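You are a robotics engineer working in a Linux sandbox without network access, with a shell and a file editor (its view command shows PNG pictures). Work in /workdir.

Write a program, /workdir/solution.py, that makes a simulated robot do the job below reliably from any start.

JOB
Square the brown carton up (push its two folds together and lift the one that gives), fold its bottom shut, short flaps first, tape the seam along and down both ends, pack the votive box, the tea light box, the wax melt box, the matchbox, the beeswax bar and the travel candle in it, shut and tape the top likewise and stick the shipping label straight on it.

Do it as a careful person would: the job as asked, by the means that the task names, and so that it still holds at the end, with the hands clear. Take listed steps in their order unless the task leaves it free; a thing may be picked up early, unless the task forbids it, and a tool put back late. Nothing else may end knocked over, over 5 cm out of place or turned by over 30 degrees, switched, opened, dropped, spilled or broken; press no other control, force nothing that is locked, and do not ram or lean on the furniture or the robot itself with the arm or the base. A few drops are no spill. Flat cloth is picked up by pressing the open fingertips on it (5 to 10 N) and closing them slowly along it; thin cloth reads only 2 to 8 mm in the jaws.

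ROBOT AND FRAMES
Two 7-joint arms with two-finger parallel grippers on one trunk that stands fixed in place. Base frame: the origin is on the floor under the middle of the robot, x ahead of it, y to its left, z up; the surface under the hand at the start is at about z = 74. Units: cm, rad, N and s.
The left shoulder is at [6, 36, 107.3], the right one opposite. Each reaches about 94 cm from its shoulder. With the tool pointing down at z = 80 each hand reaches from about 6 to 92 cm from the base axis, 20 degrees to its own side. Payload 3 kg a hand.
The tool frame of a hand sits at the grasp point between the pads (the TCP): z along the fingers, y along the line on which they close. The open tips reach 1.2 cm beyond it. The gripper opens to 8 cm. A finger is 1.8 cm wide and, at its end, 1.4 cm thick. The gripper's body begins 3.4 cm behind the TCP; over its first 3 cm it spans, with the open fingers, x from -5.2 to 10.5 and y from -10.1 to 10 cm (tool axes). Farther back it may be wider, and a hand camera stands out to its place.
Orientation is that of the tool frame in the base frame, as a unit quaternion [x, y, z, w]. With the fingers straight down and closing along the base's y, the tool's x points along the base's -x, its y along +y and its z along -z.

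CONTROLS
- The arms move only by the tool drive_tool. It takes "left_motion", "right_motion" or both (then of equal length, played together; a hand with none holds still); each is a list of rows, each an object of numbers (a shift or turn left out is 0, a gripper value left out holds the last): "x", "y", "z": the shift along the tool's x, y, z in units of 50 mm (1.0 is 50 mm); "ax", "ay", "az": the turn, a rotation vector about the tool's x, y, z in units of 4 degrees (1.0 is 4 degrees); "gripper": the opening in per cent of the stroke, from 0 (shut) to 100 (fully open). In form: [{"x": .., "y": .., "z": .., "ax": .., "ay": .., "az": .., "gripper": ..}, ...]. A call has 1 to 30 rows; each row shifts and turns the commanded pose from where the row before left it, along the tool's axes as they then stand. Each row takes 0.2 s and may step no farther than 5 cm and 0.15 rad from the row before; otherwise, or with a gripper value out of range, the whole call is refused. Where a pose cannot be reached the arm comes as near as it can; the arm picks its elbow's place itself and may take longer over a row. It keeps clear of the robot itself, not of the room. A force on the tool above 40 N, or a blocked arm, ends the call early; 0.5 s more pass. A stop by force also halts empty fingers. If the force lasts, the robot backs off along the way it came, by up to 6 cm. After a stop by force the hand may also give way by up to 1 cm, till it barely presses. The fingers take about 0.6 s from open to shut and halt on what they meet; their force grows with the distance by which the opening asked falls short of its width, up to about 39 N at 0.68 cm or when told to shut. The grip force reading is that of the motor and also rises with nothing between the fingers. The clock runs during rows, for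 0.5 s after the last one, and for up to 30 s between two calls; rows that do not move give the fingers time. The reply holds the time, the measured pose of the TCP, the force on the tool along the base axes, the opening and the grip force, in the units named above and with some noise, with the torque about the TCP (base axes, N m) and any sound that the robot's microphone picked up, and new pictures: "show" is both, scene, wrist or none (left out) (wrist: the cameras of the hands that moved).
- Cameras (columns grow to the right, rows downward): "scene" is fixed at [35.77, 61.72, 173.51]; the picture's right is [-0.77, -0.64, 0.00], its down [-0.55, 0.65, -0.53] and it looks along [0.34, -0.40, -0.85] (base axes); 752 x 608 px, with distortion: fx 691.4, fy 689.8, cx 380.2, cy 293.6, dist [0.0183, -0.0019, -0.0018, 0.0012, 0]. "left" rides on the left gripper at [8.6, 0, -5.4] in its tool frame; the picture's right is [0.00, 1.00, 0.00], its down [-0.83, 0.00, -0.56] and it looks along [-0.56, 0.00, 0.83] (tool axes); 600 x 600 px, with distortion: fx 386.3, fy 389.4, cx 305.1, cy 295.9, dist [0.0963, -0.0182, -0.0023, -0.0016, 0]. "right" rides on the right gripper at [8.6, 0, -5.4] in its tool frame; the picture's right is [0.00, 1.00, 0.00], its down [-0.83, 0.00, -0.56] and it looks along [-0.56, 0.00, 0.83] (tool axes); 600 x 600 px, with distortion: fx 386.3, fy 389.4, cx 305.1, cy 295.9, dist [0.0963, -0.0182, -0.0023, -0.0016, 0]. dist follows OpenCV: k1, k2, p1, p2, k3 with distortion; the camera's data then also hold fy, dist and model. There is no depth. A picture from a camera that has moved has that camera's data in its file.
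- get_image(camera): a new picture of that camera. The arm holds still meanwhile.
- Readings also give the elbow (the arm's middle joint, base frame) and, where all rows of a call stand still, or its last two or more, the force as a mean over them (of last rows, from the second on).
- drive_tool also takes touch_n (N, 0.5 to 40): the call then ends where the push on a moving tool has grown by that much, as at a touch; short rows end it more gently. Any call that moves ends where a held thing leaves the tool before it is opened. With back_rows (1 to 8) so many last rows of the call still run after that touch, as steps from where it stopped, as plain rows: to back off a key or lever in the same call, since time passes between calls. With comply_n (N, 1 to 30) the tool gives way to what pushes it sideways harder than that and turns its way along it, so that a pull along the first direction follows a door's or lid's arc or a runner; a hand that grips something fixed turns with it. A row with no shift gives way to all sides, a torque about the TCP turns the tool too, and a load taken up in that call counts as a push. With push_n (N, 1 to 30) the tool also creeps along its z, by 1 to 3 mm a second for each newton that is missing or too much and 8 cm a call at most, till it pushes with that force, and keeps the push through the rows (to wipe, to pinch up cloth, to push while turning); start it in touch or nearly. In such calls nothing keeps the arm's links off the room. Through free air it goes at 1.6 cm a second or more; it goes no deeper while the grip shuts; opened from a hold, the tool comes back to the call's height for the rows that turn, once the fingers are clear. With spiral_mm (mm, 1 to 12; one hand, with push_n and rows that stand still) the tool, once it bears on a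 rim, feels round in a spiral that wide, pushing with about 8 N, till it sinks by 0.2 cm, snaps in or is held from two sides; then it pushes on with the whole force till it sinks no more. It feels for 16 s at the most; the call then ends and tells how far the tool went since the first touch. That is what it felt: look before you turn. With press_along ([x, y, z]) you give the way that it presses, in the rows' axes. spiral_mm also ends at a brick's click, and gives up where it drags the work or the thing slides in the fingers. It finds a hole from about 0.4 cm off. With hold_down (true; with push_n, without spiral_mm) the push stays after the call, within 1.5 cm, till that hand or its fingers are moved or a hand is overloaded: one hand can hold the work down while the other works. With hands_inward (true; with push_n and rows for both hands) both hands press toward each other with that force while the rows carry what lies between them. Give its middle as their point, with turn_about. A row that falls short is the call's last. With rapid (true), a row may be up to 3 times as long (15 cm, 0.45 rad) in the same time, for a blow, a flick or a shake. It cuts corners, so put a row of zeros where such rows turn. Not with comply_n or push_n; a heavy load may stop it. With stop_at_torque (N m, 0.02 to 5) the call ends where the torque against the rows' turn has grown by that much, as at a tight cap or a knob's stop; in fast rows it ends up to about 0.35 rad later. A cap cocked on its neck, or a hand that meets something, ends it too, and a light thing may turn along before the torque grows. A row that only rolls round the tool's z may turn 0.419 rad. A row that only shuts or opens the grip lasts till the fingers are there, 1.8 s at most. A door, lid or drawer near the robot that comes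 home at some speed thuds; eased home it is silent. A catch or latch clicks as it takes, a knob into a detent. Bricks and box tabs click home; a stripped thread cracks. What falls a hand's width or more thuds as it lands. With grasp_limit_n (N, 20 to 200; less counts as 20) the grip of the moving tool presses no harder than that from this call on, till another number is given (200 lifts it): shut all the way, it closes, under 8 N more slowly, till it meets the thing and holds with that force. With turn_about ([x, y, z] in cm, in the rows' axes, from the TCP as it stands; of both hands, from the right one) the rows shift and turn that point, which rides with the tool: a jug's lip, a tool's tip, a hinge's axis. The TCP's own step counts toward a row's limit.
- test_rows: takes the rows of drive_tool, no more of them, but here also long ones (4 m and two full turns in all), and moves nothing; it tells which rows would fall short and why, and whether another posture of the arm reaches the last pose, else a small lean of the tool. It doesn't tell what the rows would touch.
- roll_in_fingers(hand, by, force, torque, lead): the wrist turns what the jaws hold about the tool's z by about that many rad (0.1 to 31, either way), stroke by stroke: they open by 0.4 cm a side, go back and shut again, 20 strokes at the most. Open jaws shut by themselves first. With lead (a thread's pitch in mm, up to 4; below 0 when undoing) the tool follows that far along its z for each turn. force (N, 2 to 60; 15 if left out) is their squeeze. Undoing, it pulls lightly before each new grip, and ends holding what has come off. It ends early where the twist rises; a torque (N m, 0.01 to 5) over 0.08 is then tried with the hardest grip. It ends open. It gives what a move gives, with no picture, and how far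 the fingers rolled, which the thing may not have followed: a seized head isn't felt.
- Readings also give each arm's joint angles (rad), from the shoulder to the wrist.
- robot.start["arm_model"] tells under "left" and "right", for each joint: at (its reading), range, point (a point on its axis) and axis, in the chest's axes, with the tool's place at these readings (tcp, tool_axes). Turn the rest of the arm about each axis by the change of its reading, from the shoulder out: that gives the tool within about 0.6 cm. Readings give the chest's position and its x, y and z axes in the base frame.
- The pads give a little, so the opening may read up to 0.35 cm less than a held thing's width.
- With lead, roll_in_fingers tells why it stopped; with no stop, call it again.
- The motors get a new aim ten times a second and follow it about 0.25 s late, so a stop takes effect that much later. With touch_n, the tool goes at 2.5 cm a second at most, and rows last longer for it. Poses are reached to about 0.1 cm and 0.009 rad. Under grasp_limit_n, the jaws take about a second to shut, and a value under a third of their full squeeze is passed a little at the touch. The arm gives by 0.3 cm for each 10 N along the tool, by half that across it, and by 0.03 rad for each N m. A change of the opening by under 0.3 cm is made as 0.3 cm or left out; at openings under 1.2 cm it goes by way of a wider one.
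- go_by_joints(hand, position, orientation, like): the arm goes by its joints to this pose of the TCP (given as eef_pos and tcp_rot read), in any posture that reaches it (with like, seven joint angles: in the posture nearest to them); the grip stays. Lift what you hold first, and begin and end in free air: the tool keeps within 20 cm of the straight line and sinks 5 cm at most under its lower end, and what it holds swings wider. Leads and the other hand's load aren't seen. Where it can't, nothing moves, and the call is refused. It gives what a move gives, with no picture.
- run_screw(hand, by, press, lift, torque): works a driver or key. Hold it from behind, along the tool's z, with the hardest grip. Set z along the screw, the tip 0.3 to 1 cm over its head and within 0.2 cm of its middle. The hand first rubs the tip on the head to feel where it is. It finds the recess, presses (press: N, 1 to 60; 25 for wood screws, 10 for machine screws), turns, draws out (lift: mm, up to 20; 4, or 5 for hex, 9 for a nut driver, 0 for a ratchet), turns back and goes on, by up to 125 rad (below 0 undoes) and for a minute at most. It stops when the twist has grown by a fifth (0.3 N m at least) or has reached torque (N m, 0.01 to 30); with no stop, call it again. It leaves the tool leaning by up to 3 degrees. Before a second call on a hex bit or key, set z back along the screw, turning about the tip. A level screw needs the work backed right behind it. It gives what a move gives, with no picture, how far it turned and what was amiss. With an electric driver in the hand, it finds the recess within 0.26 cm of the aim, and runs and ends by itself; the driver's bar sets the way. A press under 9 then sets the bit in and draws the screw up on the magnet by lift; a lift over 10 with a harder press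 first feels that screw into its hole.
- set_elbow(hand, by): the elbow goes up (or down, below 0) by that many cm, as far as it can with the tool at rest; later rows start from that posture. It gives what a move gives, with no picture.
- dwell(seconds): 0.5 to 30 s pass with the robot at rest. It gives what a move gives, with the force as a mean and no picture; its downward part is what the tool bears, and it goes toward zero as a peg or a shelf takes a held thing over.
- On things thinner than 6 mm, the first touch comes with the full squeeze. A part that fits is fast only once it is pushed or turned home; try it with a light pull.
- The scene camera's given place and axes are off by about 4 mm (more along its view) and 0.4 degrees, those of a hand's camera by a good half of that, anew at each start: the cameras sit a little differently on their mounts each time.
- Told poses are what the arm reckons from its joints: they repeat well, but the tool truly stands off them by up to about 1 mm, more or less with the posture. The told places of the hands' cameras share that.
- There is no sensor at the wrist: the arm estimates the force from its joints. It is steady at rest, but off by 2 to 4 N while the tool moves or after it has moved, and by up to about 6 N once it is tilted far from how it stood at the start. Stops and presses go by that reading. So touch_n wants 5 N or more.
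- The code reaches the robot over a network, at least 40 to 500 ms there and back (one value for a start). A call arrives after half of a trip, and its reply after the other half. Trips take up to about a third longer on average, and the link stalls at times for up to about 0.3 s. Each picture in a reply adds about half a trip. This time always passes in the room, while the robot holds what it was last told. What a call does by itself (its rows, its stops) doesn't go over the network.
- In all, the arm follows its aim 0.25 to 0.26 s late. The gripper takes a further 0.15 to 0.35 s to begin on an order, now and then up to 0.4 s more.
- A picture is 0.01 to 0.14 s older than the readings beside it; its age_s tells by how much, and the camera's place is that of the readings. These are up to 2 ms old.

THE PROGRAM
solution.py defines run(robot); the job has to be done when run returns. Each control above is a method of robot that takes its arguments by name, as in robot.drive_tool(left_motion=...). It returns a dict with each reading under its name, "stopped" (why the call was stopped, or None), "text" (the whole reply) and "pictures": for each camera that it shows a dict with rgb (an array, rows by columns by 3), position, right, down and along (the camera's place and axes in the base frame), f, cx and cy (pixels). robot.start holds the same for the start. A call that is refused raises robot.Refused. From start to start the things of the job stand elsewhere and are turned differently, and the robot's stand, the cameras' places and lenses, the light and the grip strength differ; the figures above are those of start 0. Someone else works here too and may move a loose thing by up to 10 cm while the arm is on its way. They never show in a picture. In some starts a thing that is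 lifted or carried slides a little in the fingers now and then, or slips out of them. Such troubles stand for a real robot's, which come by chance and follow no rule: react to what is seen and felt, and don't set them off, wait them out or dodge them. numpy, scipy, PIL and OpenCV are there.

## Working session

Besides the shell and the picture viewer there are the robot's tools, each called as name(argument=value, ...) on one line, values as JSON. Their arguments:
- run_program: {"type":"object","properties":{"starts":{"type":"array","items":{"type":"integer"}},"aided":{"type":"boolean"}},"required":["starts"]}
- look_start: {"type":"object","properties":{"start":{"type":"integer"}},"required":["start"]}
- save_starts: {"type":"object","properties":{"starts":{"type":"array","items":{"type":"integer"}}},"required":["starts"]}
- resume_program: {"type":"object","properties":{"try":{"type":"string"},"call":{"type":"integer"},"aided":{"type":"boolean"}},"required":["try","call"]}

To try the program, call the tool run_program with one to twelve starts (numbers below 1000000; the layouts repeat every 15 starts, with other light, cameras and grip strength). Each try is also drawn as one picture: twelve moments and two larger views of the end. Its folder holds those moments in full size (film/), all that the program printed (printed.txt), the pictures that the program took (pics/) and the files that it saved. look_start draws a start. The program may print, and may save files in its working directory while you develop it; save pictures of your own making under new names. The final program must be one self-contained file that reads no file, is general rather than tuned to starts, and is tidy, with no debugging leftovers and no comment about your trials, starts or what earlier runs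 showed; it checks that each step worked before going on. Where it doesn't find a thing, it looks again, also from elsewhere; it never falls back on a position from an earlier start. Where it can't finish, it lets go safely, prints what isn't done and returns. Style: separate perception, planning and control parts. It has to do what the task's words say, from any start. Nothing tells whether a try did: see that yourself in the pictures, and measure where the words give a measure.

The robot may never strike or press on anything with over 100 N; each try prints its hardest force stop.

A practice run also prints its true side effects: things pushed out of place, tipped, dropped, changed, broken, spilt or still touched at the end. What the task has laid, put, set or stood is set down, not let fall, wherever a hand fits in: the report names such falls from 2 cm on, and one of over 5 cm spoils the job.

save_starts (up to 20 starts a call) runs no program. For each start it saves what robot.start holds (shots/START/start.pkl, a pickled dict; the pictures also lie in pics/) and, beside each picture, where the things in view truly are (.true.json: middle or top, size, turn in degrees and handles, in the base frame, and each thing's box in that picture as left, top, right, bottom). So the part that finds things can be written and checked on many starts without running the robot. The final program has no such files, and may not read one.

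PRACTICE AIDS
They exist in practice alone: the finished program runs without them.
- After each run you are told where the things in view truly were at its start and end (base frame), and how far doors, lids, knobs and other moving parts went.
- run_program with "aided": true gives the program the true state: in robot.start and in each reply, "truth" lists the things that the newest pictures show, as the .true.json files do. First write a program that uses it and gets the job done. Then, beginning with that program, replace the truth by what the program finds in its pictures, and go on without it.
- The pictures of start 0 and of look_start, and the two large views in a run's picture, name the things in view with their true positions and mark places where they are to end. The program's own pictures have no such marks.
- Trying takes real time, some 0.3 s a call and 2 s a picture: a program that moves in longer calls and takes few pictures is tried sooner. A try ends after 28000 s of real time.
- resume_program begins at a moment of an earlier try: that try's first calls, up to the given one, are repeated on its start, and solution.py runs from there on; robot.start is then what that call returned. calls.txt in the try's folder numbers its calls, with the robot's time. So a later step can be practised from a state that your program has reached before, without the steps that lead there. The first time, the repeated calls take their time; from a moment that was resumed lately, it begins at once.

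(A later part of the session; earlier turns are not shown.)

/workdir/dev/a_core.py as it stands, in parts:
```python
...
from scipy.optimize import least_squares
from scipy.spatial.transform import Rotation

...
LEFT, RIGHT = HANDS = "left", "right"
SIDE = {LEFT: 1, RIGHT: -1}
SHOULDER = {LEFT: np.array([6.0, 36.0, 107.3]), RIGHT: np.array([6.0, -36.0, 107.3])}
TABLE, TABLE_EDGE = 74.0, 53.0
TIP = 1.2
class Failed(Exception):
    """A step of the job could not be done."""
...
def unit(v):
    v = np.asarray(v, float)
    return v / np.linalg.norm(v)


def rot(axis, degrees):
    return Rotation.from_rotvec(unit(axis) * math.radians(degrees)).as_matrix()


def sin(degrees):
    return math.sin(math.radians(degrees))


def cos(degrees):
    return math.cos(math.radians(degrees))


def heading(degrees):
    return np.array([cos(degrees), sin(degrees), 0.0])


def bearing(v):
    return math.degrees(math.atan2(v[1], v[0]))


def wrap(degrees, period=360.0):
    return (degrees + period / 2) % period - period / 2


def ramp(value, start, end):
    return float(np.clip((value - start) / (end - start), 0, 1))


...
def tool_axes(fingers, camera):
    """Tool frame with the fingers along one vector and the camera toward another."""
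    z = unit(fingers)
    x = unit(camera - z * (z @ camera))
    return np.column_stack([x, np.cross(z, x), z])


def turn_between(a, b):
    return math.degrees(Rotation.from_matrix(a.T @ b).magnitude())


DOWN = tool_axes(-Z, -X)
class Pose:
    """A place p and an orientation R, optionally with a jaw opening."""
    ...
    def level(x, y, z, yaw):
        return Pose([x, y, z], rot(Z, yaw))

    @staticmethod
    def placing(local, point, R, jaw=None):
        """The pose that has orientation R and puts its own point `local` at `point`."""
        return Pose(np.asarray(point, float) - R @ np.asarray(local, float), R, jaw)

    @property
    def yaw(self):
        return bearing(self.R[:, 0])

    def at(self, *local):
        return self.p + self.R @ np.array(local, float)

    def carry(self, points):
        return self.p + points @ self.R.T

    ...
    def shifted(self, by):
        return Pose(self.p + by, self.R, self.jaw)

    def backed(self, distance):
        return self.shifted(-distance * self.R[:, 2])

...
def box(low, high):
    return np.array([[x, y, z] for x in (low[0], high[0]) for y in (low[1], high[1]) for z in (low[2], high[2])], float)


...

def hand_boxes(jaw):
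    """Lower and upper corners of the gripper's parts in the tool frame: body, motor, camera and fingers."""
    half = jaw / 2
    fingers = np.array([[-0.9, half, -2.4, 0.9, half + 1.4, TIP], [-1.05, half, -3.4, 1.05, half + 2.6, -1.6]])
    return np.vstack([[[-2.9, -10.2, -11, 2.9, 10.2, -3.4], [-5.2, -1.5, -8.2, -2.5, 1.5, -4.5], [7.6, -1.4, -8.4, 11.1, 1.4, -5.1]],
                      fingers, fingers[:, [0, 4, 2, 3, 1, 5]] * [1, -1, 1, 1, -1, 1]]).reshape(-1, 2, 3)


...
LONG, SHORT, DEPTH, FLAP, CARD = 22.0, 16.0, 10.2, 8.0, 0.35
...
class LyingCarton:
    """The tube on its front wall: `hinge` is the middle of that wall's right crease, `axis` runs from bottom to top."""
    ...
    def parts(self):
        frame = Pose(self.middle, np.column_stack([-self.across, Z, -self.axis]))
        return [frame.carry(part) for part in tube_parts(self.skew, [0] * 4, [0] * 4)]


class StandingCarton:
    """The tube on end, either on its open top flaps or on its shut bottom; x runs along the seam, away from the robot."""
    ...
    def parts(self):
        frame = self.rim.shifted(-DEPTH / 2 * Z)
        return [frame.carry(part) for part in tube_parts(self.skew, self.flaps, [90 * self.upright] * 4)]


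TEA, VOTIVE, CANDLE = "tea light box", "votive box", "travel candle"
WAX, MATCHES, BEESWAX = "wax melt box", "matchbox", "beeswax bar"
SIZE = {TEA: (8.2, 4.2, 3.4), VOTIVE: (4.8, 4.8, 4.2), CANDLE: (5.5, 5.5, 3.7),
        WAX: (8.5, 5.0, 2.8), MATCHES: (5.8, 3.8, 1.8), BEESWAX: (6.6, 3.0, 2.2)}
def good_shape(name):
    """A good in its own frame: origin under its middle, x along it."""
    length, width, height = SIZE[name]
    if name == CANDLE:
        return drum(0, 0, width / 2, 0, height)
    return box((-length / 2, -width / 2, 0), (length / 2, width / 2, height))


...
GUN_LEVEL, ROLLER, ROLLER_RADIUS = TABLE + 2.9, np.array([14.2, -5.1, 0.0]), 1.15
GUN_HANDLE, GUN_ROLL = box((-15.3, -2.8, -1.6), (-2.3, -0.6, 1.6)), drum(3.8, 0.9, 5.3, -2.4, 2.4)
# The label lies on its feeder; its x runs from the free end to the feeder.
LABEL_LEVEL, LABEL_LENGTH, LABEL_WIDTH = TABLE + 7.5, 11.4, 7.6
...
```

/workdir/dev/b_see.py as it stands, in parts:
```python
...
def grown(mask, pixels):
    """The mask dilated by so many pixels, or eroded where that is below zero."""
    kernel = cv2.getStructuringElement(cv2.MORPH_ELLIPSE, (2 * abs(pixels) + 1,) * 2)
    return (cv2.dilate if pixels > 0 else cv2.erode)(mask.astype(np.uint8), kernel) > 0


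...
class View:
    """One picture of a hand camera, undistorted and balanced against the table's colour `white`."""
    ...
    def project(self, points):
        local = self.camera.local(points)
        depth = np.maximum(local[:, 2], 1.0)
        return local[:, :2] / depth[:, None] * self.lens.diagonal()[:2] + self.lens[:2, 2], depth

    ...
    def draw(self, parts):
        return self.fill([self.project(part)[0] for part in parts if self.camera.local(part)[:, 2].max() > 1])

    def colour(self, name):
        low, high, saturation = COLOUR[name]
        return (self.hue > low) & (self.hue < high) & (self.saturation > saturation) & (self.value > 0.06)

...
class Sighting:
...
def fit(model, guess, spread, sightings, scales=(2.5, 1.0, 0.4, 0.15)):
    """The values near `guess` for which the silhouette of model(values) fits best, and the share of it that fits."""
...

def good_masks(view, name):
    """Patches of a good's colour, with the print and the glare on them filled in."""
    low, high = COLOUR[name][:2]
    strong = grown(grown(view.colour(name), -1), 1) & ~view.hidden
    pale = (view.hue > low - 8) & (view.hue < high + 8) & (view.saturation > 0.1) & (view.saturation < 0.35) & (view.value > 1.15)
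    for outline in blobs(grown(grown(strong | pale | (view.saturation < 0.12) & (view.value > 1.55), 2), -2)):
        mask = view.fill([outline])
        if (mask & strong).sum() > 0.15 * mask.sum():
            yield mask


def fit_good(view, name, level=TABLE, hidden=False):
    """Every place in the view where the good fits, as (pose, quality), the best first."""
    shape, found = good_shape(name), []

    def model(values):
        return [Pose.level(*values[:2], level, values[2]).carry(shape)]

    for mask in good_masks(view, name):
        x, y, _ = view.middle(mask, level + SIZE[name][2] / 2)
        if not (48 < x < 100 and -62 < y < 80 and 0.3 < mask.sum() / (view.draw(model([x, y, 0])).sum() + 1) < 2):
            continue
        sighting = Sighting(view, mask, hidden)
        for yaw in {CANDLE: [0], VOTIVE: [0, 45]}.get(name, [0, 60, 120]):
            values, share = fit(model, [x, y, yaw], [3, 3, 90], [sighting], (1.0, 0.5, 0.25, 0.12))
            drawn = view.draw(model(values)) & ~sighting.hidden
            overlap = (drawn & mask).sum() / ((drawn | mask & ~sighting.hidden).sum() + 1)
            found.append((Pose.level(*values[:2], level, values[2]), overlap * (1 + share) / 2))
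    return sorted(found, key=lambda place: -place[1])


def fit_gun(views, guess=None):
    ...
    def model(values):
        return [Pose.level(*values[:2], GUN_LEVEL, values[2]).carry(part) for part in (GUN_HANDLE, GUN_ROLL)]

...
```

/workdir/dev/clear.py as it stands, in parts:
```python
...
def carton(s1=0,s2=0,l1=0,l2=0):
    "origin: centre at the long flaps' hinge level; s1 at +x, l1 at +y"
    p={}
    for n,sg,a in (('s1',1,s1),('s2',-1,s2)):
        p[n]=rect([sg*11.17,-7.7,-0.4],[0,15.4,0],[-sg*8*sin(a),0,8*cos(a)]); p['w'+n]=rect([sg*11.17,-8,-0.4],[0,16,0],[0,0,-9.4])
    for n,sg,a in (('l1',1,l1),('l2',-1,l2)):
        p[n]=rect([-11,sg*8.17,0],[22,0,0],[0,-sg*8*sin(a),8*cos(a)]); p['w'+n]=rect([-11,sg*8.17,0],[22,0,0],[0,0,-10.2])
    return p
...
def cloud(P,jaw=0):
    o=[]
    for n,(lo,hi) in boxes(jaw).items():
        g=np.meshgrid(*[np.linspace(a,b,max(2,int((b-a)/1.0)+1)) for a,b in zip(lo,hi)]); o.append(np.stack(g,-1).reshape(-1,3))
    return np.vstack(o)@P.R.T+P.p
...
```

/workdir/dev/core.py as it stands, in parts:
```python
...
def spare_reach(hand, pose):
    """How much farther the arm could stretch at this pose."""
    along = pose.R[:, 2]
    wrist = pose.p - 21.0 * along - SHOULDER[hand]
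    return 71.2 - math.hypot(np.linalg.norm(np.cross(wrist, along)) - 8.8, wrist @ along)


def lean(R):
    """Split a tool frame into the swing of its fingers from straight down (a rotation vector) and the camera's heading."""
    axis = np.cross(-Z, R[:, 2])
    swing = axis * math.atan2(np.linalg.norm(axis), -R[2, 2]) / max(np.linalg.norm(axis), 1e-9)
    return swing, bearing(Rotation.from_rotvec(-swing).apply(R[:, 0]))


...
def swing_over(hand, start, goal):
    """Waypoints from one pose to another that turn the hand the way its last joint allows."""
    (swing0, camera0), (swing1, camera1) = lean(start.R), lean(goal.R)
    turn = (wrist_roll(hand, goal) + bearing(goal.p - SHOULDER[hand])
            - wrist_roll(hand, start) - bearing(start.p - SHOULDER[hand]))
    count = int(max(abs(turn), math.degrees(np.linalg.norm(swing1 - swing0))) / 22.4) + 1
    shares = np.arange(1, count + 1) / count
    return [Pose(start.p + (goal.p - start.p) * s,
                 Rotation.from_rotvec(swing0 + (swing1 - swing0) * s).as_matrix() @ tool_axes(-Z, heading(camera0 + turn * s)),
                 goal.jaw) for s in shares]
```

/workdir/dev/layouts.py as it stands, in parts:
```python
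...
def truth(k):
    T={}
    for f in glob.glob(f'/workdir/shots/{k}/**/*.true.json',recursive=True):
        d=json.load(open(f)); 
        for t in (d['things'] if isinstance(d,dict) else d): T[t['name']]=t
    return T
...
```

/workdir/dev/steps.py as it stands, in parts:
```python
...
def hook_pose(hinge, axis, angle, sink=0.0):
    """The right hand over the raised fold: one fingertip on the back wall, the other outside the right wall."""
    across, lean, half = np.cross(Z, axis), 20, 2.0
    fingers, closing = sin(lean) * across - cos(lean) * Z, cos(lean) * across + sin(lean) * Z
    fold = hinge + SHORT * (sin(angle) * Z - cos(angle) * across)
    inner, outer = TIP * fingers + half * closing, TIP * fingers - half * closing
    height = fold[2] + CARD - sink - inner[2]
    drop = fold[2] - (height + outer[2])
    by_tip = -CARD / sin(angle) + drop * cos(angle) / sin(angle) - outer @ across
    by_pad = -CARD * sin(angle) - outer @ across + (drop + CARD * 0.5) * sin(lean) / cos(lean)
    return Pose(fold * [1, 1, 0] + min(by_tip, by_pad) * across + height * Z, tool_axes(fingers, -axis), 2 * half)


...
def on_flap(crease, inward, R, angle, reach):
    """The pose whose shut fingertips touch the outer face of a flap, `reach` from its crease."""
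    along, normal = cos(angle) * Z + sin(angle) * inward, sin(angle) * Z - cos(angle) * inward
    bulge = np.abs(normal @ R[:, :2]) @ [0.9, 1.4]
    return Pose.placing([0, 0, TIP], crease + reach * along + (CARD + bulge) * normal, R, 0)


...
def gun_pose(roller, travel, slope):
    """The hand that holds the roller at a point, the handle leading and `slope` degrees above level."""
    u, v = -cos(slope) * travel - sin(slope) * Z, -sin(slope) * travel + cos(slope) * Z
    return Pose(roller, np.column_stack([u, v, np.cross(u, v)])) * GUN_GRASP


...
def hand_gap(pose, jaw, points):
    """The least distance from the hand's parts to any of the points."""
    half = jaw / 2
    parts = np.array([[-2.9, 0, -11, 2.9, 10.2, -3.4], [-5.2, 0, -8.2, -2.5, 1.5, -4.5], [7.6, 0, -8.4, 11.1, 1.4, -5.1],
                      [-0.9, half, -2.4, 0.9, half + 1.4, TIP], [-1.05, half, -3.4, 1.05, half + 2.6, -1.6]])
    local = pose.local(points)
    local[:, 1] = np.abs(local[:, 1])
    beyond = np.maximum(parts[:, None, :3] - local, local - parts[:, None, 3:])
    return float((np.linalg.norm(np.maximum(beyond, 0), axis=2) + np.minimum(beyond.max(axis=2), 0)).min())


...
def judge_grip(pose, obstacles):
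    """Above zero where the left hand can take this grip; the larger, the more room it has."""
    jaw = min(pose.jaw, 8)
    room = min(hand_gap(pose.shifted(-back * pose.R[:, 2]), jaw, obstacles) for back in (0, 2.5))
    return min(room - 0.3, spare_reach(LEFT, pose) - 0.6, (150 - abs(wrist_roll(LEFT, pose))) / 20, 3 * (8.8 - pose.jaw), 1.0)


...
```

```bash
cd /workdir/dev; python - <<'E'
import re
s=open('a_core.py').read()
s=s.replace('''def hand_boxes(jaw):''','''def cloud(parts):
    """Points about a centimetre apart all over the parts, which are boxes or drums."""
    points = [np.zeros((0, 3))]
    for part in parts:
        if len(part) == 8:
            edges = part[[4, 2, 1]] - part[0]
            shares = [np.linspace(0, 1, round(np.linalg.norm(edge)) + 1) for edge in edges]
            points.append(part[0] + np.stack(np.meshgrid(*shares), -1).reshape(-1, 3) @ edges)
        else:
            low, high = part[::2], part[1::2]
            points += [low + share * (high - low) for share in np.linspace(0, 1, 5)]
            points += [high + share * (high.mean(axis=0) - high) for share in (0.25, 0.5, 0.75)]
    return np.vstack(points)


def hand_boxes(jaw):''')
s=s.replace('''    @property
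    def middle(self):''','''    def shifted(self, by, skew=None):
        return LyingCarton(*(self.hinge + by)[:2], self.values[2], self.skew if skew is None else skew)

    @property
    def middle(self):''')
s=s.replace('''# The label lies''','''GUN_PARTS = [GUN_HANDLE, GUN_ROLL, box((8, -6.3, -2.9), (15.4, -1.5, 2.9))]
# The label lies''')
s=s.replace("from scipy.spatial.transform import Rotation","from scipy.spatial import cKDTree\nfrom scipy.spatial.transform import Rotation")
open('a_core.py','w').write(s)

s=open('b_see.py').read()
s=s.replace('''def good_masks(view, name):''','''def good_masks(view, name, hidden):''').replace("strong = grown(grown(view.colour(name), -1), 1) & ~view.hidden","strong = grown(grown(view.colour(name), -1), 1) & ~view.hidden & ~hidden")
s=s.replace('''def fit_good(view, name, level=TABLE, hidden=False):
    """Every place in the view where the good fits, as (pose, quality), the best first."""
    shape, found = good_shape(name), []
''','''def fit_good(view, name, level=TABLE, covers=()):
    """Every place in the view where the good fits, as (pose, quality), the best first; `covers` may hide it."""
    shape, hidden, found = good_shape(name), view.draw(covers), []
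''').replace("good_masks(view, name):\n        x","good_masks(view, name, hidden):\n        x")
s=s.replace('''            drawn = view.draw(model(values)) & ~sighting.hidden
            overlap = (drawn & mask).sum() / ((drawn | mask & ~sighting.hidden).sum() + 1)
            found.append((Pose.level(*values[:2], level, values[2]), overlap * (1 + share) / 2))
    return sorted(found, key=lambda place: -place[1])
''','''            drawn, seen = view.draw(model(values)), ~sighting.hidden
            overlap = (drawn & mask & seen).sum() / (((drawn | mask) & seen).sum() + 1)
            visible = (drawn & seen).sum() / (cv2.contourArea(cv2.convexHull(view.project(*model(values))[0].astype(np.float32))) + 1)
            found.append((Pose.level(*values[:2], level, values[2]), overlap * (1 + share) / 2 * min(visible / 0.7, 1)))
    return sorted(found, key=lambda place: -place[1])


def find_goods(view, names, covers=()):
    """The goods that stand on the table in this view. Two of them share a colour, so each patch goes to the better fit."""
    places = [(quality, name, pose) for name in names for pose, quality in fit_good(view, name, covers=covers) if quality > 0.62]
    found = {}
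    for _, name, pose in sorted(places, key=lambda place: -place[0]):
        if name not in found and all(np.linalg.norm(pose.p - other.p) > 2.8 for other in found.values()):
            found[name] = pose
    return found
''')
open('b_see.py','w').write(s)
E
cat > c_plan.py <<'E'
from a_core import *  #D


# ======================================================================================================================
# Planning: reach, clearance, and the poses of the hands in each step
# ======================================================================================================================

def spare_reach(hand, pose):
    """How much farther the arm could stretch at this pose."""
    along = pose.R[:, 2]
    wrist = pose.p - 21.0 * along - SHOULDER[hand]
    return 71.2 - math.hypot(np.linalg.norm(np.cross(wrist, along)) - 8.8, wrist @ along)


def lean(R):
    """Split a tool frame into the swing of its fingers from straight down (a rotation vector) and the camera's heading."""
    axis = np.cross(-Z, R[:, 2])
    swing = axis * math.atan2(np.linalg.norm(axis), -R[2, 2]) / max(np.linalg.norm(axis), 1e-9)
    return swing, bearing(Rotation.from_rotvec(-swing).apply(R[:, 0]))


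def wrist_roll(hand, pose):
    """About how far the last joint stands from the middle of its range, which ends at 164 either way."""
    return wrap(lean(pose.R)[1] - bearing(pose.p - SHOULDER[hand]) - 135 * SIDE[hand])


def plain_posture(hand, pose):
    """Rough joint angles for the pose with the elbow up."""
    turn, roll = bearing(pose.p - SHOULDER[hand]), wrist_roll(hand, pose)
    return [math.radians(angle) for angle in (-SIDE[hand] * turn, 0, 0, 126, 0, 57, SIDE[hand] * roll - 45)]


def swing_over(hand, start, goal):
    """Waypoints from one pose to another that turn the hand the way its last joint allows."""
    (swing0, camera0), (swing1, _) = lean(start.R), lean(goal.R)
    turn = (wrist_roll(hand, goal) + bearing(goal.p - SHOULDER[hand])
            - wrist_roll(hand, start) - bearing(start.p - SHOULDER[hand]))
    count = int(max(abs(turn), math.degrees(np.linalg.norm(swing1 - swing0))) / 22.4) + 1
    return [Pose(start.p + (goal.p - start.p) * share,
                 Rotation.from_rotvec(swing0 + (swing1 - swing0) * share).as_matrix() @ tool_axes(-Z, heading(camera0 + turn * share)),
                 goal.jaw) for share in np.arange(1, count + 1) / count]


def eye_pose(eye, target):
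    """The open hand with its camera at `eye` and the target a little off the picture's middle, clear of the fingers."""
    sight = unit(np.subtract(target, eye))
    ahead = heading(bearing(sight))
    return Pose.placing([8.6, 0, -5.4], eye, rot(np.cross(Z, ahead), 24) @ tool_axes(sight, -ahead), 8)


def gap(points, others):
    return float(cKDTree(points).query(others)[0].min(initial=99))


def hand_gap(pose, jaw, points):
    """The least distance from the hand's parts to any of the points."""
    boxes, local = hand_boxes(jaw), pose.local(points)
    local = local[np.linalg.norm(local, axis=1) < 20]
    beyond = np.maximum(boxes[:, :1] - local, local - boxes[:, 1:])
    return float((np.linalg.norm(np.maximum(beyond, 0), axis=2) + np.minimum(beyond.max(axis=2), 0)).min(initial=99))


def fold_fingers(carton, lane, tilt):
    """Both shut hands outside the folds of the nearly flat carton, `lane` along the tube from its middle."""
    axis, across = carton.axis, carton.across
    low = TIP + 0.1 + 1.4 * abs(sin(tilt)) - CARD
    stop = Pose(carton.hinge + lane * axis + (LONG + 1.5) * across + (TIP + 0.1 - CARD) * Z, tool_axes(-Z, across), 0)
    fold = carton.fold(carton.skew) + lane * axis - 1.5 * across
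    push = Pose([*fold[:2], max(carton.hinge[2] + low + 0.05, fold[2] - 0.4)], rot(across, tilt) @ tool_axes(-Z, -across), 0)
    return {LEFT: stop, RIGHT: push}


def plan_fold_fingers(carton, obstacles):
    """The fingers' places with the most room, and how much room that is."""
    choices = []
    for lane in np.arange(-4, 4.1, 0.5):
        for tilt in (0, -8, 8):
            hands = fold_fingers(carton, lane, tilt)
            room = min(min(hand_gap(pose, 0, obstacles), spare_reach(hand, pose), 1.2) for hand, pose in hands.items())
            choices.append((room - abs(lane) / 15 - abs(tilt) / 30, room, hands))
    return max(choices, key=lambda choice: choice[0])[1:]


def brace_pose(carton):
    """The left fingers against the left fold, the hand leaning away from the wall that rises there."""
    corner = carton.hinge + (LONG - 0.4 + 0.5 * ramp(carton.skew, 45, 85)) * carton.across + 0.7 * Z
    return Pose.placing([-0.9, 0, TIP], corner, rot(carton.axis, -28) @ tool_axes(-Z, carton.across), 0)


def hook_pose(carton, skew, sink=0.0):
    """The right hand over the raised fold: one fingertip on the back wall, the other outside the right wall."""
    across, tilt, half = carton.across, 20, 2.0
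    fingers, closing = sin(tilt) * across - cos(tilt) * Z, cos(tilt) * across + sin(tilt) * Z
    inner, outer, fold = TIP * fingers + half * closing, TIP * fingers - half * closing, carton.fold(skew)
    height = fold[2] + CARD - sink - inner[2]
    drop = fold[2] - (height + outer[2])
    by_tip = (drop * cos(skew) - CARD) / sin(skew)
    by_pad = (drop + CARD / 2) * sin(tilt) / cos(tilt) - CARD * sin(skew)
    return Pose(fold * [1, 1, 0] + (min(by_tip, by_pad) - outer @ across) * across + height * Z, tool_axes(fingers, -carton.axis), 2 * half)


def plan_opening_shift(carton, obstacles):
    """Where to slide the half-open carton, so that the right arm can take its fold all the way over."""
    choices = []
    for back in range(0, 11):
        for right in range(2, 15):
            by = -back * X - right * carton.across
            moved = carton.shifted(by, 35)
            room = min(gap(cloud(moved.parts() + moved.shifted(0, 137).parts()), obstacles), hand_gap(brace_pose(moved), 0, obstacles))
            reach = spare_reach(RIGHT, hook_pose(moved, 137))
            if moved.hinge[0] > 60 or not back:
                choices.append((3 * min(room, 1.5) + min(reach, 4) - abs(moved.middle[0] - 67) / 8 - abs(moved.hinge[1] + 5) / 10, by))
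    return max(choices, key=lambda choice: choice[0])[1]


GUN_GRASP = Pose(np.array([-4.2, -1.7, 1.3]) - ROLLER, DOWN)


def gun_grasp(gun):
    return Pose(gun.at(*ROLLER), gun.R) * GUN_GRASP


def gun_pose(roller, travel, slope):
    """The hand that holds the roller at a point, the handle leading and `slope` degrees above level."""
    u, v = -cos(slope) * travel - sin(slope) * Z, -sin(slope) * travel + cos(slope) * Z
    return Pose(roller, np.column_stack([u, v, np.cross(u, v)])) * GUN_GRASP


def plan_station(gun, obstacles):
    """Where the carton is to stand: within reach of both arms, clear of the goods and of the hand that takes the gun."""
    def merit(y):
        walls, flared = (cloud(StandingCarton(True, 63.5, y, 0, 90, 0, flap, 0, flap).parts()) for flap in (0, -100))
        return min(gap(walls, obstacles), hand_gap(gun_grasp(gun), 6, walls), 4) + min(gap(flared, obstacles), 5) / 3 - abs(y - 9) / 8

    return Pose.level(63.5, max(range(4, 15), key=merit), TABLE, 0)


def on_flap(crease, inward, R, angle, reach):
    """The pose whose shut fingertips touch the outer face of a flap, `reach` from its crease."""
    along, normal = cos(angle) * Z + sin(angle) * inward, sin(angle) * Z - cos(angle) * inward
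    bulge = np.abs(normal @ R[:, :2]) @ [0.9, 1.4]
    return Pose.placing([0, 0, TIP], crease + reach * along + (CARD + bulge) * normal, R, 0)


# The goods go into two stacks in the lane that the short flaps leave free, in this order. For each: its place across
# the carton, its height over the floor, the lean of the hand, and how far off the good's middle the hand grips.
SLOTS = {TEA: (-0.8, 0.0, 25, 2.0), VOTIVE: (3.7, 0.0, 28, 0.0), CANDLE: (-4.2, 3.4, -5, 0.0),
         WAX: (3.2, 4.2, 18, 0.0), MATCHES: (-4.0, 7.1, 0, 0.0), BEESWAX: (3.3, 7.0, 10, 0.0)}


def slot_pose(carton, name):
    return carton.floor * Pose.level(0, *SLOTS[name][:2], 90)


def grip_on(name, tilt, offset=0.0, turn=0.0):
    """The hand in the frame of a good, leaning back from its camera, opened a little wider than the good."""
    length, width, height = SIZE[name]
    skew = 0 if name == CANDLE else wrap(turn, 90)
    span = (width if abs(wrap(turn, 180)) < 45 else length) / cos(skew) + 1.8 * abs(sin(skew)) / cos(skew)
    level = max(height - 0.7, TIP * cos(tilt) + 0.9 * abs(sin(tilt)) + 0.25)
    return Pose([*(offset * heading(turn - skew))[:2], level], rot(Z, turn) @ rot(Y, -tilt) @ tool_axes(-Z, X), span + 2.0)


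def judge_grip(pose, obstacles):
    """Above zero where the left hand can take this grip; the larger, the more room it has."""
    limits = min(spare_reach(LEFT, pose) - 0.6, (150 - abs(wrist_roll(LEFT, pose))) / 20, 3 * (8.8 - pose.jaw), 1.0)
    if limits < -1:
        return limits
    return min(limits, *(hand_gap(pose.backed(back), min(pose.jaw, 8), obstacles) - 0.3 for back in (0, 2.5, 5, 8)))


def packing_grip(name, good, obstacles):
    """The grip that takes the good just as it is to be set in the carton, with its merit."""
    grips = [grip_on(name, *SLOTS[name][2:], turn) for turn in range(0, 360, {CANDLE: 15, VOTIVE: 90}.get(name, 180))]
    merit, _, best = max((judge_grip(good * grip, obstacles), -abs(wrist_roll(LEFT, good * grip) + 30), k) for k, grip in enumerate(grips))
    return merit, grips[best]


def fetching_grip(name, good, obstacles):
    """The plainest grip that takes the good at all, with its merit."""
    choices = [(-99, -9, None)]
    for square in range(0, 360, 15 if name == CANDLE else 90):
        end = 1.1 - SIZE[name][0 if square % 180 == 0 else 1] / 2
        for skew, offset in [(0, 0)] if name == CANDLE else [(s, o) for s in (0, -12, 12, -24, 24, -34, 34) for o in (0, end / 2, end)]:
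            for tilt in range(0, 56, 5):
                grip, cost = grip_on(name, tilt, offset, square + skew), tilt / 60 + abs(skew) / 20 + abs(offset) / 5
                if 1 - cost > max(choices, key=lambda choice: choice[0])[0]:
                    merit = judge_grip(good * grip, obstacles)
                    choices.append((min(merit, 0) * 8 + merit - cost, merit, grip))
    return max(choices, key=lambda choice: choice[0])[1:]


def plan_staging(name, good, grip, obstacles):
    """A free place where the good can be set down from this grip and taken up again for packing."""
    tree, roll = cKDTree(obstacles), wrist_roll(LEFT, good * grip)
    spots = [(x, y) for x in range(58, 79, 2) for y in range(28, 67, 2)]
    spots.sort(key=lambda spot: abs(spot[0] - 66) / 12 + abs(spot[1] - 45) / 25 - min(tree.query([*spot, TABLE + 2])[0], 10))
    for spot in spots[:25]:
        places = [Pose.level(*spot, TABLE, good.yaw + turn) for turn in range(0, 360, 15)]
        for place in sorted(places, key=lambda place: abs(wrist_roll(LEFT, place * grip) - roll)):
            if (judge_grip(place * grip, obstacles) > 0.6 and packing_grip(name, place, obstacles)[0] > 0.9
                    and gap(cloud([place.carry(good_shape(name))]), obstacles) > 2):
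                return place
    return None


def label_axes(forward, pitch):
    return tool_axes(cos(pitch) * forward - sin(pitch) * Z, np.cross(forward, Z))
E
cat > tplan.py <<'E'
import time,pickle
from c_plan import *
from b_see import *
from layouts import truth
for k in range(15):
    T={**truth(k+15),**truth(k)}; t=T['brown carton']; yaw=t['yaw']+90
    c=LyingCarton(*(np.array(t['centre'])-11*heading(yaw+90))[:2],yaw,2)
    g=T.get('red tape gun')
    if g: gun=Pose.level(*g['centre'][:2],GUN_LEVEL,g['yaw'])
    else: gun,q=fit_gun([View(pickle.load(open(f'../shots/{k}/start.pkl','rb')),RIGHT)]); gun=gun if q>0.5 else Pose.level(74,-22,GUN_LEVEL,5)
    goods={n:Pose.level(*T[n]['centre'][:2],74,T[n]['yaw']) for n in SIZE}
    def obs(skip=None,extra=[]): return cloud([p.carry(good_shape(n)) for n,p in goods.items() if n!=skip]+[gun.carry(p) for p in GUN_PARTS]+extra)
    t0=time.time(); room,h=plan_fold_fingers(c,obs()); by=plan_opening_shift(c,obs()); m=c.shifted(by,35); st=plan_station(gun,obs()); t1=time.time()
    o=f"{k}{'' if g else '?'} room {room:.1f} lane {(h[LEFT].p-c.hinge)@c.axis:.1f} tilt {turn_between(h[RIGHT].R,tool_axes(-Z,-c.across)):.0f} by {by[:2].round()} hinge {m.hinge[:2].round()} reach {spare_reach(RIGHT,hook_pose(m,137)):.1f} gap {gap(cloud(m.parts()),obs()):.1f} st {st.p[1]} {t1-t0:.1f}s |"
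    C=StandingCarton(True,*st.p[:2],0,90,0,-58,0,-58).parts()
    for n in SLOTS:
        mer,gr=packing_grip(n,goods[n],obs(n,C))
        if mer<=0:
            mer,gr=fetching_grip(n,goods[n],obs(n,C)); pl=plan_staging(n,goods[n],gr,obs(n,C))
            o+=f" {n[:3]}:{mer:.1f} t{turn_between(tool_axes(-Z,heading(lean(gr.R)[1])),gr.R):.0f} s{0 if n==CANDLE else wrap(lean(gr.R)[1],90):.0f} o{np.linalg.norm(gr.p[:2]):.1f}>{pl and pl.p[:2].astype(int)}"
        del goods[n]
    print(o,f"{time.time()-t1:.1f}s")
E
python tplan.py
```

```text
0 room 0.9 lane 0.0 tilt 0 by [-1. -9.] hinge [69. -5.] reach 9.3 gap 3.4 st 9.0 0.7s | 0.0s
1 room 0.4 lane -4.0 tilt 8 by [-8. -2.] hinge [65.  5.] reach 5.3 gap 4.1 st 9.0 0.6s | mat:1.0 t0 s-0 o0.0>[66 44] 0.1s
2 room -0.6 lane 0.0 tilt 0 by [-4. -9.] hinge [67. -3.] reach 8.9 gap 1.6 st 9.0 0.7s | mat:1.0 t15 s0 o0.0>[66 48] 0.1s
3 room 0.8 lane -4.0 tilt 8 by [-5. -8.] hinge [ 68. -10.] reach 11.4 gap 2.9 st 9.0 0.6s | tea:1.0 t0 s0 o0.0>[66 58] wax:0.5 t0 s0 o0.0>[66 44] bee:1.0 t30 s0 o0.0>[66 44] 0.3s
4 room 0.6 lane 0.5 tilt 8 by [-10.  -3.] hinge [61. -6.] reach 15.0 gap 6.2 st 8.0 0.7s | wax:0.7 t35 s0 o3.1>[66 44] mat:0.6 t40 s0 o0.9>[66 44] bee:1.0 t0 s0 o0.0>[66 44] 0.8s
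5 room 0.4 lane -4.0 tilt 8 by [-6. -9.] hinge [67. -2.] reach 7.7 gap 1.9 st 9.0 0.7s | bee:0.2 t30 s24 o1.1>[66 44] 0.2s
6 room 0.9 lane -4.0 tilt 8 by [-4. -7.] hinge [60.  7.] reach 7.6 gap 1.5 st 13.0 0.6s | tea:1.0 t50 s0 o0.0>[74 58] mat:0.4 t25 s12 o0.0>[66 44] bee:1.0 t35 s-12 o0.0>[66 44] 1.3s
7 room 0.4 lane -4.0 tilt 8 by [-6. -4.] hinge [64. -9.] reach 14.4 gap 4.9 st 8.0 0.7s | tra:1.0 t15 s0 o0.0>[66 46] wax:-0.3 t55 s-12 o3.1>[66 46] 1.0s
8? room 0.8 lane -3.5 tilt 0 by [-4. -3.] hinge [67. -5.] reach 9.4 gap 5.2 st 9.0 0.6s | vot:0.7 t50 s12 o0.0>[66 38] wax:-0.5 t15 s-12 o3.1>[66 44] bee:0.3 t40 s-24 o0.0>[66 44] 1.6s
9 room 1.0 lane -0.0 tilt 0 by [-6. -5.] hinge [67. -6.] reach 10.0 gap 5.5 st 9.0 0.7s | vot:1.0 t55 s0 o0.6>[66 34] wax:1.0 t0 s0 o0.0>[66 44] mat:0.4 t25 s-0 o0.0>[66 44] bee:0.5 t40 s-0 o0.4>[66 44] 1.0s
10 room 0.4 lane -4.0 tilt 8 by [-6. -9.] hinge [67. -2.] reach 7.7 gap 1.9 st 9.0 0.7s | wax:-0.5 t45 s-24 o0.0>[66 44] mat:0.8 t30 s34 o1.8>[66 44] 0.4s
11 room 0.4 lane -4.0 tilt 8 by [-6. -8.] hinge [67. -6.] reach 9.8 gap 2.4 st 9.0 0.7s | wax:1.0 t30 s0 o0.0>[62 44] 0.1s
12? room 0.8 lane -4.0 tilt 8 by [-5. -2.] hinge [66. -4.] reach 8.9 gap 1.8 st 9.0 0.6s | wax:0.7 t0 s0 o0.0>[66 44] mat:-0.3 t40 s12 o0.8>[66 44] bee:1.0 t30 s0 o0.0>[66 44] 0.3s
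13 room 1.2 lane -3.0 tilt 0 by [ 1. -8.] hinge [67. -4.] reach 9.3 gap 1.6 st 9.0 0.6s | mat:0.3 t35 s12 o0.0>[66 56] 0.2s
14? room 0.9 lane -4.0 tilt 8 by [-5. -2.] hinge [64. -7.] reach 12.2 gap 4.4 st 8.0 0.7s | vot:0.6 t45 s0 o1.3>[66 56] wax:0.9 t35 s0 o1.6>[66 56] mat:0.4 t55 s-12 o0.9>[66 56] 1.6s
```

```bash
cd /workdir/dev; python - <<'E'
s=open('c_plan.py').read()
a=s.index('def fold_fingers'); b=s.index('def brace_pose')
s=s[:a]+'''def wrist_gap(hand, pose, points):
    """The least distance from the arm's last two links to any of the points."""
    along, wrist = pose.R[:, 2], pose.at(0, 0, -21)
    inner = wrist + 8.8 * unit(np.cross(along, np.cross(SHOULDER[hand] - wrist, along)))
    return min(float(np.linalg.norm(points - centre, axis=1).min(initial=99)) - radius
               for centre, radius in ((pose.at(0, 0, -14), 5), (wrist, 6), (inner, 7.5)))


def fold_fingers(carton, lane):
    """Both shut hands outside the folds of the nearly flat carton, `lane` along the tube from its middle."""
    axis, across, low = carton.axis, carton.across, TABLE + TIP + 0.1
    left, right = carton.hinge + lane * axis + (LONG + 1.7) * across, carton.fold(carton.skew) + lane * axis - 1.7 * across
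    return {LEFT: Pose([*left[:2], low], tool_axes(-Z, across), 0),
            RIGHT: Pose([*right[:2], max(low + 0.05, right[2] - 0.4)], tool_axes(-Z, -across), 0)}


def plan_lane(carton, obstacles):
    """Where along the folds the fingers have most room: (merit, room, lane)."""
    choices = []
    for lane in np.arange(-3, 3.1, 1.0):
        room = min(min(hand_gap(pose, 0, obstacles), spare_reach(hand, pose), 1.2) for hand, pose in fold_fingers(carton, lane).items())
        choices.append((room - abs(lane) / 15, room, lane))
    return max(choices)


def plan_drag(carton, obstacles):
    """The shift of the flat carton that leaves room for the fingers at both folds."""
    tree, body, choices = cKDTree(obstacles), cloud(carton.parts()), []
    present = tree.query(body)[0].min()
    for by in (left * Y - back * X for back in range(0, 13, 2) for left in range(-4, 5)):
        if carton.hinge[0] + by[0] > 60 or not by[0]:
            free = min(tree.query(body + share * by, distance_upper_bound=2)[0].min() for share in (0.5, 1))
            choices.append((plan_lane(carton.shifted(by), obstacles)[0] + min(free - min(present, 1), 0) - np.linalg.norm(by) / 40, by))
    return max(choices, key=lambda choice: choice[0])[1]


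'''+s[b:]
a=s.index('def grip_on'); b=s.index('def label_axes')
s=s[:a]+'''def grip_on(name, tilt, offset=0.0, turn=0.0, roll=0.0):
    """The hand in the frame of a good, opened a little wider: leaning back from its camera by `tilt`, sideways by `roll`."""
    length, width, height = SIZE[name]
    skew = 0 if name == CANDLE else wrap(turn, 90)
    jaw = ((width if abs(wrap(turn, 180)) < 45 else length) + 1.8 * abs(sin(skew))) / cos(skew) + 2.0 + 2 * abs(sin(roll))
    level = max(height - 0.7, TIP * cos(tilt) + 0.9 * abs(sin(tilt)) + (jaw / 2 + 1.4) * abs(sin(roll)) + 0.25)
    return Pose([*(offset * heading(turn - skew))[:2], level], rot(Z, turn) @ rot(X, roll) @ rot(Y, -tilt) @ tool_axes(-Z, X), jaw)


def judge_grip(pose, obstacles):
    """Above zero where the left hand can take this grip; the larger, the more room it has."""
    limits = min(spare_reach(LEFT, pose) - 0.6, (150 - abs(wrist_roll(LEFT, pose))) / 20, 3 * (8.6 - pose.jaw), 1.0)
    if limits < -1:
        return limits
    return min(limits, wrist_gap(LEFT, pose, obstacles) - 1,
               *(hand_gap(pose.backed(back), min(pose.jaw, 8), obstacles) - 0.3 for back in (0, 2.5, 5, 8)))


def packing_grip(name, good, obstacles):
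    """The grip that takes the good just as it is to be set in the carton, with its merit."""
    grips = [grip_on(name, *SLOTS[name][2:], turn) for turn in range(0, 360, {CANDLE: 15, VOTIVE: 90}.get(name, 180))]
    merit, _, best = max((judge_grip(good * grip, obstacles), -abs(wrist_roll(LEFT, good * grip) + 30), k) for k, grip in enumerate(grips))
    return merit, grips[best]


def fetching_grip(name, good, obstacles):
    """The plainest grip that takes the good at all, with its merit."""
    choices, best = [], (-99, -9, None)
    for turn in range(0, 360, 15 if name == CANDLE else 90):
        end = 1.1 - SIZE[name][0 if turn % 180 == 0 else 1] / 2
        for skew, offset in [(0, 0)] if name == CANDLE else [(s, o) for s in (0, -12, 12, -24, 24) for o in (0, end / 2, end)]:
            choices += [(tilt / 60 + abs(skew) / 20 + abs(offset) / 5 + abs(roll) / 16, tilt, offset, turn + skew, roll)
                        for tilt in range(0, 51, 10) for roll in (0, -6, 6, -12, 12)]
    for cost, *shape in sorted(choices):
        if 1 - cost < best[0]:
            break
        grip = grip_on(name, *shape)
        merit = judge_grip(good * grip, obstacles)
        best = max(best, (min(merit, 0.3) * 8 - 2.4 + merit - cost, merit, grip), key=lambda choice: choice[0])
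    return best[1:]


def goods_cloud(goods, but=None):
    return cloud([pose.carry(good_shape(name)) for name, pose in goods.items() if name != but])


def awkward_goods(goods, fixed):
    """Those that cannot be taken for packing when their turn comes."""
    names = [name for name in SLOTS if name in goods]
    return [name for k, name in enumerate(names)
            if packing_grip(name, goods[name], np.vstack([fixed, goods_cloud({n: goods[n] for n in names[k + 1:]})]))[0] < 0.3]


def plan_staging(name, goods, grip, fixed):
    """A free place where a good can be set down from this grip and be taken up again for packing."""
    obstacles = np.vstack([fixed, goods_cloud(goods, name)])
    tree, roll = cKDTree(obstacles[:, :2]), wrist_roll(LEFT, goods[name] * grip)
    spots = [(x, y) for x in range(58, 81, 2) for y in range(28, 69, 2)]
    spots.sort(key=lambda spot: abs(spot[0] - 66) / 12 + abs(spot[1] - 48) / 20 - min(tree.query(spot)[0], 10))
    allowed = set(awkward_goods(goods, fixed)) - {name}
    for spot in spots[:40]:
        places = [Pose.level(*spot, TABLE, goods[name].yaw + turn) for turn in range(0, 360, 20)]
        for place in sorted(places, key=lambda place: abs(wrist_roll(LEFT, place * grip) - roll))[:9]:
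            if (judge_grip(place * grip, obstacles) > min(0.6, 3 * (8.5 - grip.jaw)) and packing_grip(name, place, obstacles)[0] > 0.9
                    and gap(goods_cloud({name: place}), obstacles) > 2 and set(awkward_goods({**goods, name: place}, fixed)) <= allowed):
                return place
    return None


def plan_fetch(awkward, goods, present, fixed):
    """Which good to move, by which grip and where to: an awkward one, or else a neighbour that is in its way."""
    neighbours = sorted(set(goods) - set(awkward), key=lambda name: np.linalg.norm(goods[name].p - goods[awkward[0]].p))
    grips = {}
    for least in (0.3, 0.0, -0.4):
        for name in awkward + neighbours[:int(least == 0)]:
            if name not in grips:
                grips[name] = fetching_grip(name, goods[name], np.vstack([present, goods_cloud(goods, name)]))
            place = grips[name][0] > least and plan_staging(name, goods, grips[name][1], np.vstack([present, fixed]))
            if place:
                return name, grips[name][1], place
    raise Failed(f"there is no way to take the {awkward[0]}")


'''+s[b:]
open('c_plan.py','w').write(s)
s=open('tplan.py').read()
a=s.index('    t0=time')
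s=s[:a]+'''    t0=time.time(); G=cloud([gun.carry(p) for p in GUN_PARTS]); st=plan_station(gun,G); o=f"{k} st{st.p[1]:.0f}"
    C=cloud(StandingCarton(True,*st.p[:2],0,90,0,-58,0,-58).parts()); now=np.vstack([G,cloud(c.parts())])
    for i in range(7):
        aw=awkward_goods(goods,np.vstack([C,now]))
        if not aw: break
        try: n,gr,pl=plan_fetch(aw,goods,now,C)
        except Failed as e: o+=str(e); break
        P=goods[n]*gr; mer=judge_grip(P,np.vstack([now,goods_cloud(goods,n)]))
        o+=f" {n[:3]}:{mer:.1f} t{math.degrees(math.asin(gr.R[2,0])):.0f}r{math.degrees(math.asin(gr.R[2,1])):.0f}o{np.linalg.norm(gr.p[:2]):.0f}j{gr.jaw-SIZE[n][1]:.1f}>{pl.p[0]:.0f},{pl.p[1]:.0f}"; goods[n]=pl
    t1=time.time(); m,room,lane=plan_lane(c,obs()); o+=f" | room {room:.1f}"
    if room<0.7: by=plan_drag(c,obs()); c=c.shifted(by); m,room,lane=plan_lane(c,obs()); o+=f" drag {by[:2]} {room:.1f}"
    by=plan_opening_shift(c,obs()); m=c.shifted(by,35)
    print(o,f"lane {lane:.0f} by {by[:2].round()} hinge {m.hinge[:2].round()} {t1-t0:.0f}s {time.time()-t1:.0f}s")
'''
open('tplan.py','w').write(s)
E
python tplan.py
```

```text
0 st9 bee:1.0 t10r0o0j2.0>66,58 | room 0.7 lane 0 by [-1. -9.] hinge [69. -5.] 0s 1s
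1 st9 mat:1.0 t0r0o0j4.0>60,42 | room -0.6 drag [-4.  3.] 1.2 lane 0 by [ -2. -12.] hinge [67. -2.] 0s 1s
2 st9 mat:1.0 t20r0o0j2.0>60,54 bee:1.0 t0r0o0j2.0>66,68 | room -0.6 drag [-4.  4.] 1.1 lane 0 by [  1. -13.] hinge [68. -2.] 1s 1s
3 st9 tea:1.0 t0r0o0j2.0>66,58 wax:1.0 t0r6o0j2.2>80,54 bee:1.0 t30r0o0j2.0>58,68 | room -0.6 drag [0. 3.] 1.2 lane 0 by [ -5. -11.] hinge [ 68. -10.] 1s 1s
4 st9 wax:1.0 t0r0o0j2.0>66,60 mat:0.6 t40r0o1j2.0>78,64 bee:1.0 t0r0o0j2.0>58,34 | room -0.2 drag [0. 3.] 1.2 lane 0 by [-5. -5.] hinge [66. -5.] 1s 1s
5 st9 bee:0.4 t40r6o0j3.3>66,66 | room -0.6 drag [-12.  -3.] 1.2 lane -1 by [-0. -9.] hinge [61. -5.] 1s 1s
6 st13 tea:1.0 t40r0o1j2.0>74,58 bee:0.4 t20r12o0j2.4>68,68 vot:1.0 t0r0o0j2.0>80,46 vot:1.0 t0r0o0j2.0>80,46 vot:1.0 t0r0o0j2.0>80,46 vot:1.0 t0r0o0j2.0>80,46 vot:1.0 t0r0o0j2.0>80,46 | room -0.6 drag [-2.  4.] 1.2 lane -3 by [ -1. -11.] hinge [61.  7.] 14s 1s
7 st9 tra:1.0 t20r0o0j2.0>66,62 wax:1.0 t0r0o0j2.0>76,48 bee:1.0 t10r0o0j2.0>80,62 | room -0.6 drag [-4.  3.] 1.2 lane 0 by [ 0. -3.] hinge [66. -5.] 1s 1s
8 st9 vot:1.0 t0r0o0j2.0>66,62 bee:1.0 t40r6o2j2.2>76,50 wax:0.2 t40r-6o3j3.5>80,38 | room 0.3 drag [0. 3.] 1.2 lane 0 by [-4. -6.] hinge [67. -5.] 1s 1s
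9 st9 vot:1.0 t0r0o0j2.0>66,60 wax:1.0 t0r0o0j2.0>58,48 mat:0.4 t30r0o0j4.0>80,58 tea:1.0 t0r0o0j2.0>66,34 tea:1.0 t0r0o0j2.0>66,34 tea:1.0 t0r0o0j2.0>66,34 tea:1.0 t0r0o0j2.0>66,34 | room 0.8 lane 0 by [-6. -8.] hinge [67. -9.] 2s 1s
10 st9 mat:0.6 t40r0o1j3.2>66,56 wax:0.0 t20r12o3j2.9>64,68 | room -0.6 drag [-4.  3.] 1.2 lane 0 by [ -2. -12.] hinge [67. -2.] 1s 1s
11 st9 wax:1.0 t30r0o0j2.0>66,66 | room -0.6 drag [-8.  2.] 1.2 lane 0 by [ -0. -10.] hinge [65. -6.] 0s 1s
12 st9 wax:0.7 t0r0o0j2.0>66,60 tea:0.9 t10r0o0j2.5>68,34 bee:1.0 t30r0o0j2.0>80,64 mat:0.2 t50r6o1j4.7>58,34 | room -0.6 drag [-8.  2.] 1.2 lane 0 by [-3. -8.] hinge [60. -8.] 2s 1s
13 st9 mat:0.8 t40r0o0j3.2>58,58 | room 1.2 lane -3 by [ 1. -8.] hinge [67. -4.] 1s 1s
14 st9 vot:0.6 t50r0o1j2.0>66,58 wax:1.0 t40r0o2j2.0>74,68 mat:1.0 t0r0o0j2.0>58,68 | room -0.6 drag [-6.  2.] 1.2 lane 0 by [-0. -2.] hinge [63. -5.] 1s 1s
```

```bash
cd /workdir/dev; python - <<'E'
s=open('c_plan.py').read()
s=s.replace("3 * (8.6 - pose.jaw), 1.0)","9.2 - pose.jaw, 1.0)").replace("min(0.6, 3 * (8.5 - grip.jaw))","min(0.6, 9.1 - grip.jaw)")
a=s.index('def plan_fetch'); b=s.index('def label_axes')
s=s[:a]+'''def plan_fetch(awkward, goods, present, reserved):
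    """Which good to move, by which grip and where to: an awkward one, or else a neighbour that is in its way."""
    def grip_for(name, without=None):
        return fetching_grip(name, goods[name], np.vstack([present, goods_cloud({n: goods[n] for n in goods if n != without}, name)]))

    choices = [(name, *grip_for(name)) for name in awkward]
    name, merit, _ = max(choices, key=lambda choice: choice[1])
    if merit < 0.3:
        neighbours = [n for n in goods if n not in awkward and np.linalg.norm(goods[n].p - goods[name].p) < 15]
        choices += [(n, *grip_for(n)) for n in neighbours if grip_for(name, n)[0] > merit + 0.2]
    for name, merit, grip in sorted(choices, key=lambda choice: -choice[1]):
        place = merit > -0.5 and plan_staging(name, goods, grip, np.vstack([present, reserved]))
        if place:
            return name, grip, place
    raise Failed(f"there is no way to take the {awkward[0]}")


'''+s[b:]
open('c_plan.py','w').write(s)
s=open('tplan.py').read()
s=s.replace("awkward_goods(goods,np.vstack([C,now]))","awkward_goods(goods,C)").replace("plan_fetch(aw,goods,now,C)","plan_fetch(aw,goods,now,np.vstack([C,cloud(c.shifted(4*c.across).parts())]))")
s=s.replace('''print(o,f"lane''','''print(o.split('|')[0],f"{t1-t0:.0f}s"); (o,f"lane''')
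open('tplan.py','w').write(s)
E
python tplan.py
```

```text
0 st9 bee:1.0 t10r0o0j2.0>66,58  0s
1 st9 mat:1.0 t0r0o0j4.0>58,44  0s
2 st9 mat:1.0 t20r0o0j2.0>60,54 bee:1.0 t0r0o0j2.0>66,68  1s
3 st9 tea:1.0 t0r0o0j2.0>66,58 wax:1.0 t0r6o0j2.2>80,54 bee:1.0 t30r0o0j2.0>58,68  1s
4 st9 wax:1.0 t0r0o0j2.0>66,60 bee:1.0 t0r0o0j2.0>58,34there is no way to take the matchbox  2s
5 st9 bee:0.4 t40r6o0j3.3>66,66  1s
6 st13 tea:1.0 t40r0o1j2.0>74,58 bee:0.4 t20r12o0j2.4>68,68there is no way to take the matchbox  4s
7 st9 tra:1.0 t20r0o0j2.0>66,62 bee:1.0 t10r0o0j2.0>76,48 wax:1.0 t0r0o0j2.0>78,66  1s
8 st9 vot:1.0 t0r0o0j2.0>66,62 bee:1.0 t40r6o2j2.2>76,50 wax:0.3 t49r-12o2j3.7>80,38  2s
9 st9 vot:1.0 t0r0o0j2.0>66,60 wax:1.0 t0r0o0j2.0>58,48 bee:0.5 t40r0o0j5.6>78,60 mat:0.4 t30r0o0j4.0>58,68  2s
10 st9 mat:0.6 t40r0o1j3.2>66,56 bee:0.6 t0r0o0j5.6>64,68 wax:0.6 t40r6o0j3.5>80,52  2s
11 st9 wax:1.0 t30r0o0j2.0>66,66  0s
12 st9 wax:0.7 t0r0o0j2.0>66,60 tea:0.9 t10r0o0j2.5>76,34 bee:1.0 t30r0o0j2.0>80,64 mat:0.3 t50r6o1j4.7>58,68  3s
13 st9 mat:0.8 t40r0o0j3.2>58,58  1s
14 st9 wax:1.0 t30r6o3j2.2>66,58 mat:1.0 t0r0o0j2.0>58,68 vot:0.7 t50r0o1j2.0>78,66  1s
```

```bash
cd /workdir/dev; python - <<'E'
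s=open('c_plan.py').read()
s=s.replace("[(tilt / 60 + abs(skew)","[(abs(tilt) / 60 + abs(skew)").replace("for tilt in range(0, 51, 10) for roll","for tilt in (0, -10, -20, -27, 10, 20, 30, 40, 50) for roll")
s=s.replace("    return min(limits, wrist_gap(LEFT, pose, obstacles) - 1,","    lowest = pose.carry(np.vstack([box(*corners) for corners in hand_boxes(0)[:3]]))[:, 2].min()\n    return min(limits, lowest - TABLE - 0.3, wrist_gap(LEFT, pose, obstacles) - 1,")
s=s.replace("(150 - abs(wrist_roll(LEFT, pose))) / 20","(156 - abs(wrist_roll(LEFT, pose))) / 20")
open('c_plan.py','w').write(s)
E
python tplan.py | cut -c1-150 | sed -n '5,15p'
```

```text
4 st9 wax:1.0 t0r0o0j2.0>66,60 bee:1.0 t0r0o0j2.0>58,34there is no way to take the matchbox  2s
5 st9 bee:0.5 t40r0o0j3.1>66,66  1s
6 st13 tea:1.0 t40r0o1j2.0>74,58 mat:0.9 t-27r0o0j2.5>70,68 bee:0.4 t20r12o0j2.4>76,50  3s
7 st9 tra:1.0 t-20r0o0j2.0>66,62 bee:1.0 t-10r0o0j2.0>76,48 wax:1.0 t0r0o0j2.0>78,66  1s
8 st9 vot:1.0 t0r0o0j2.0>66,62 wax:1.0 t-20r6o0j2.2>76,50 bee:1.0 t40r6o2j2.2>80,64  1s
9 st9 vot:1.0 t0r0o0j2.0>66,60 wax:1.0 t0r0o0j2.0>58,48 mat:0.7 t-27r0o0j4.0>80,58 bee:0.5 t40r0o0j5.6>58,68  2s
10 st9 wax:0.5 t-26r12o2j3.7>66,56 mat:0.3 t40r0o1j2.5>74,68  2s
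11 st9 wax:1.0 t30r0o0j2.0>66,66  0s
12 st9 wax:1.0 t-10r0o0j2.0>66,60 bee:0.6 t20r0o2j2.0>80,64 mat:0.3 t50r6o1j4.7>58,68  4s
13 st9 mat:0.6 t40r0o0j2.5>58,58  1s
14 st9 wax:1.0 t30r6o3j2.2>66,58 mat:1.0 t0r0o0j2.0>58,68 vot:0.7 t50r0o1j2.0>78,66  1s
```

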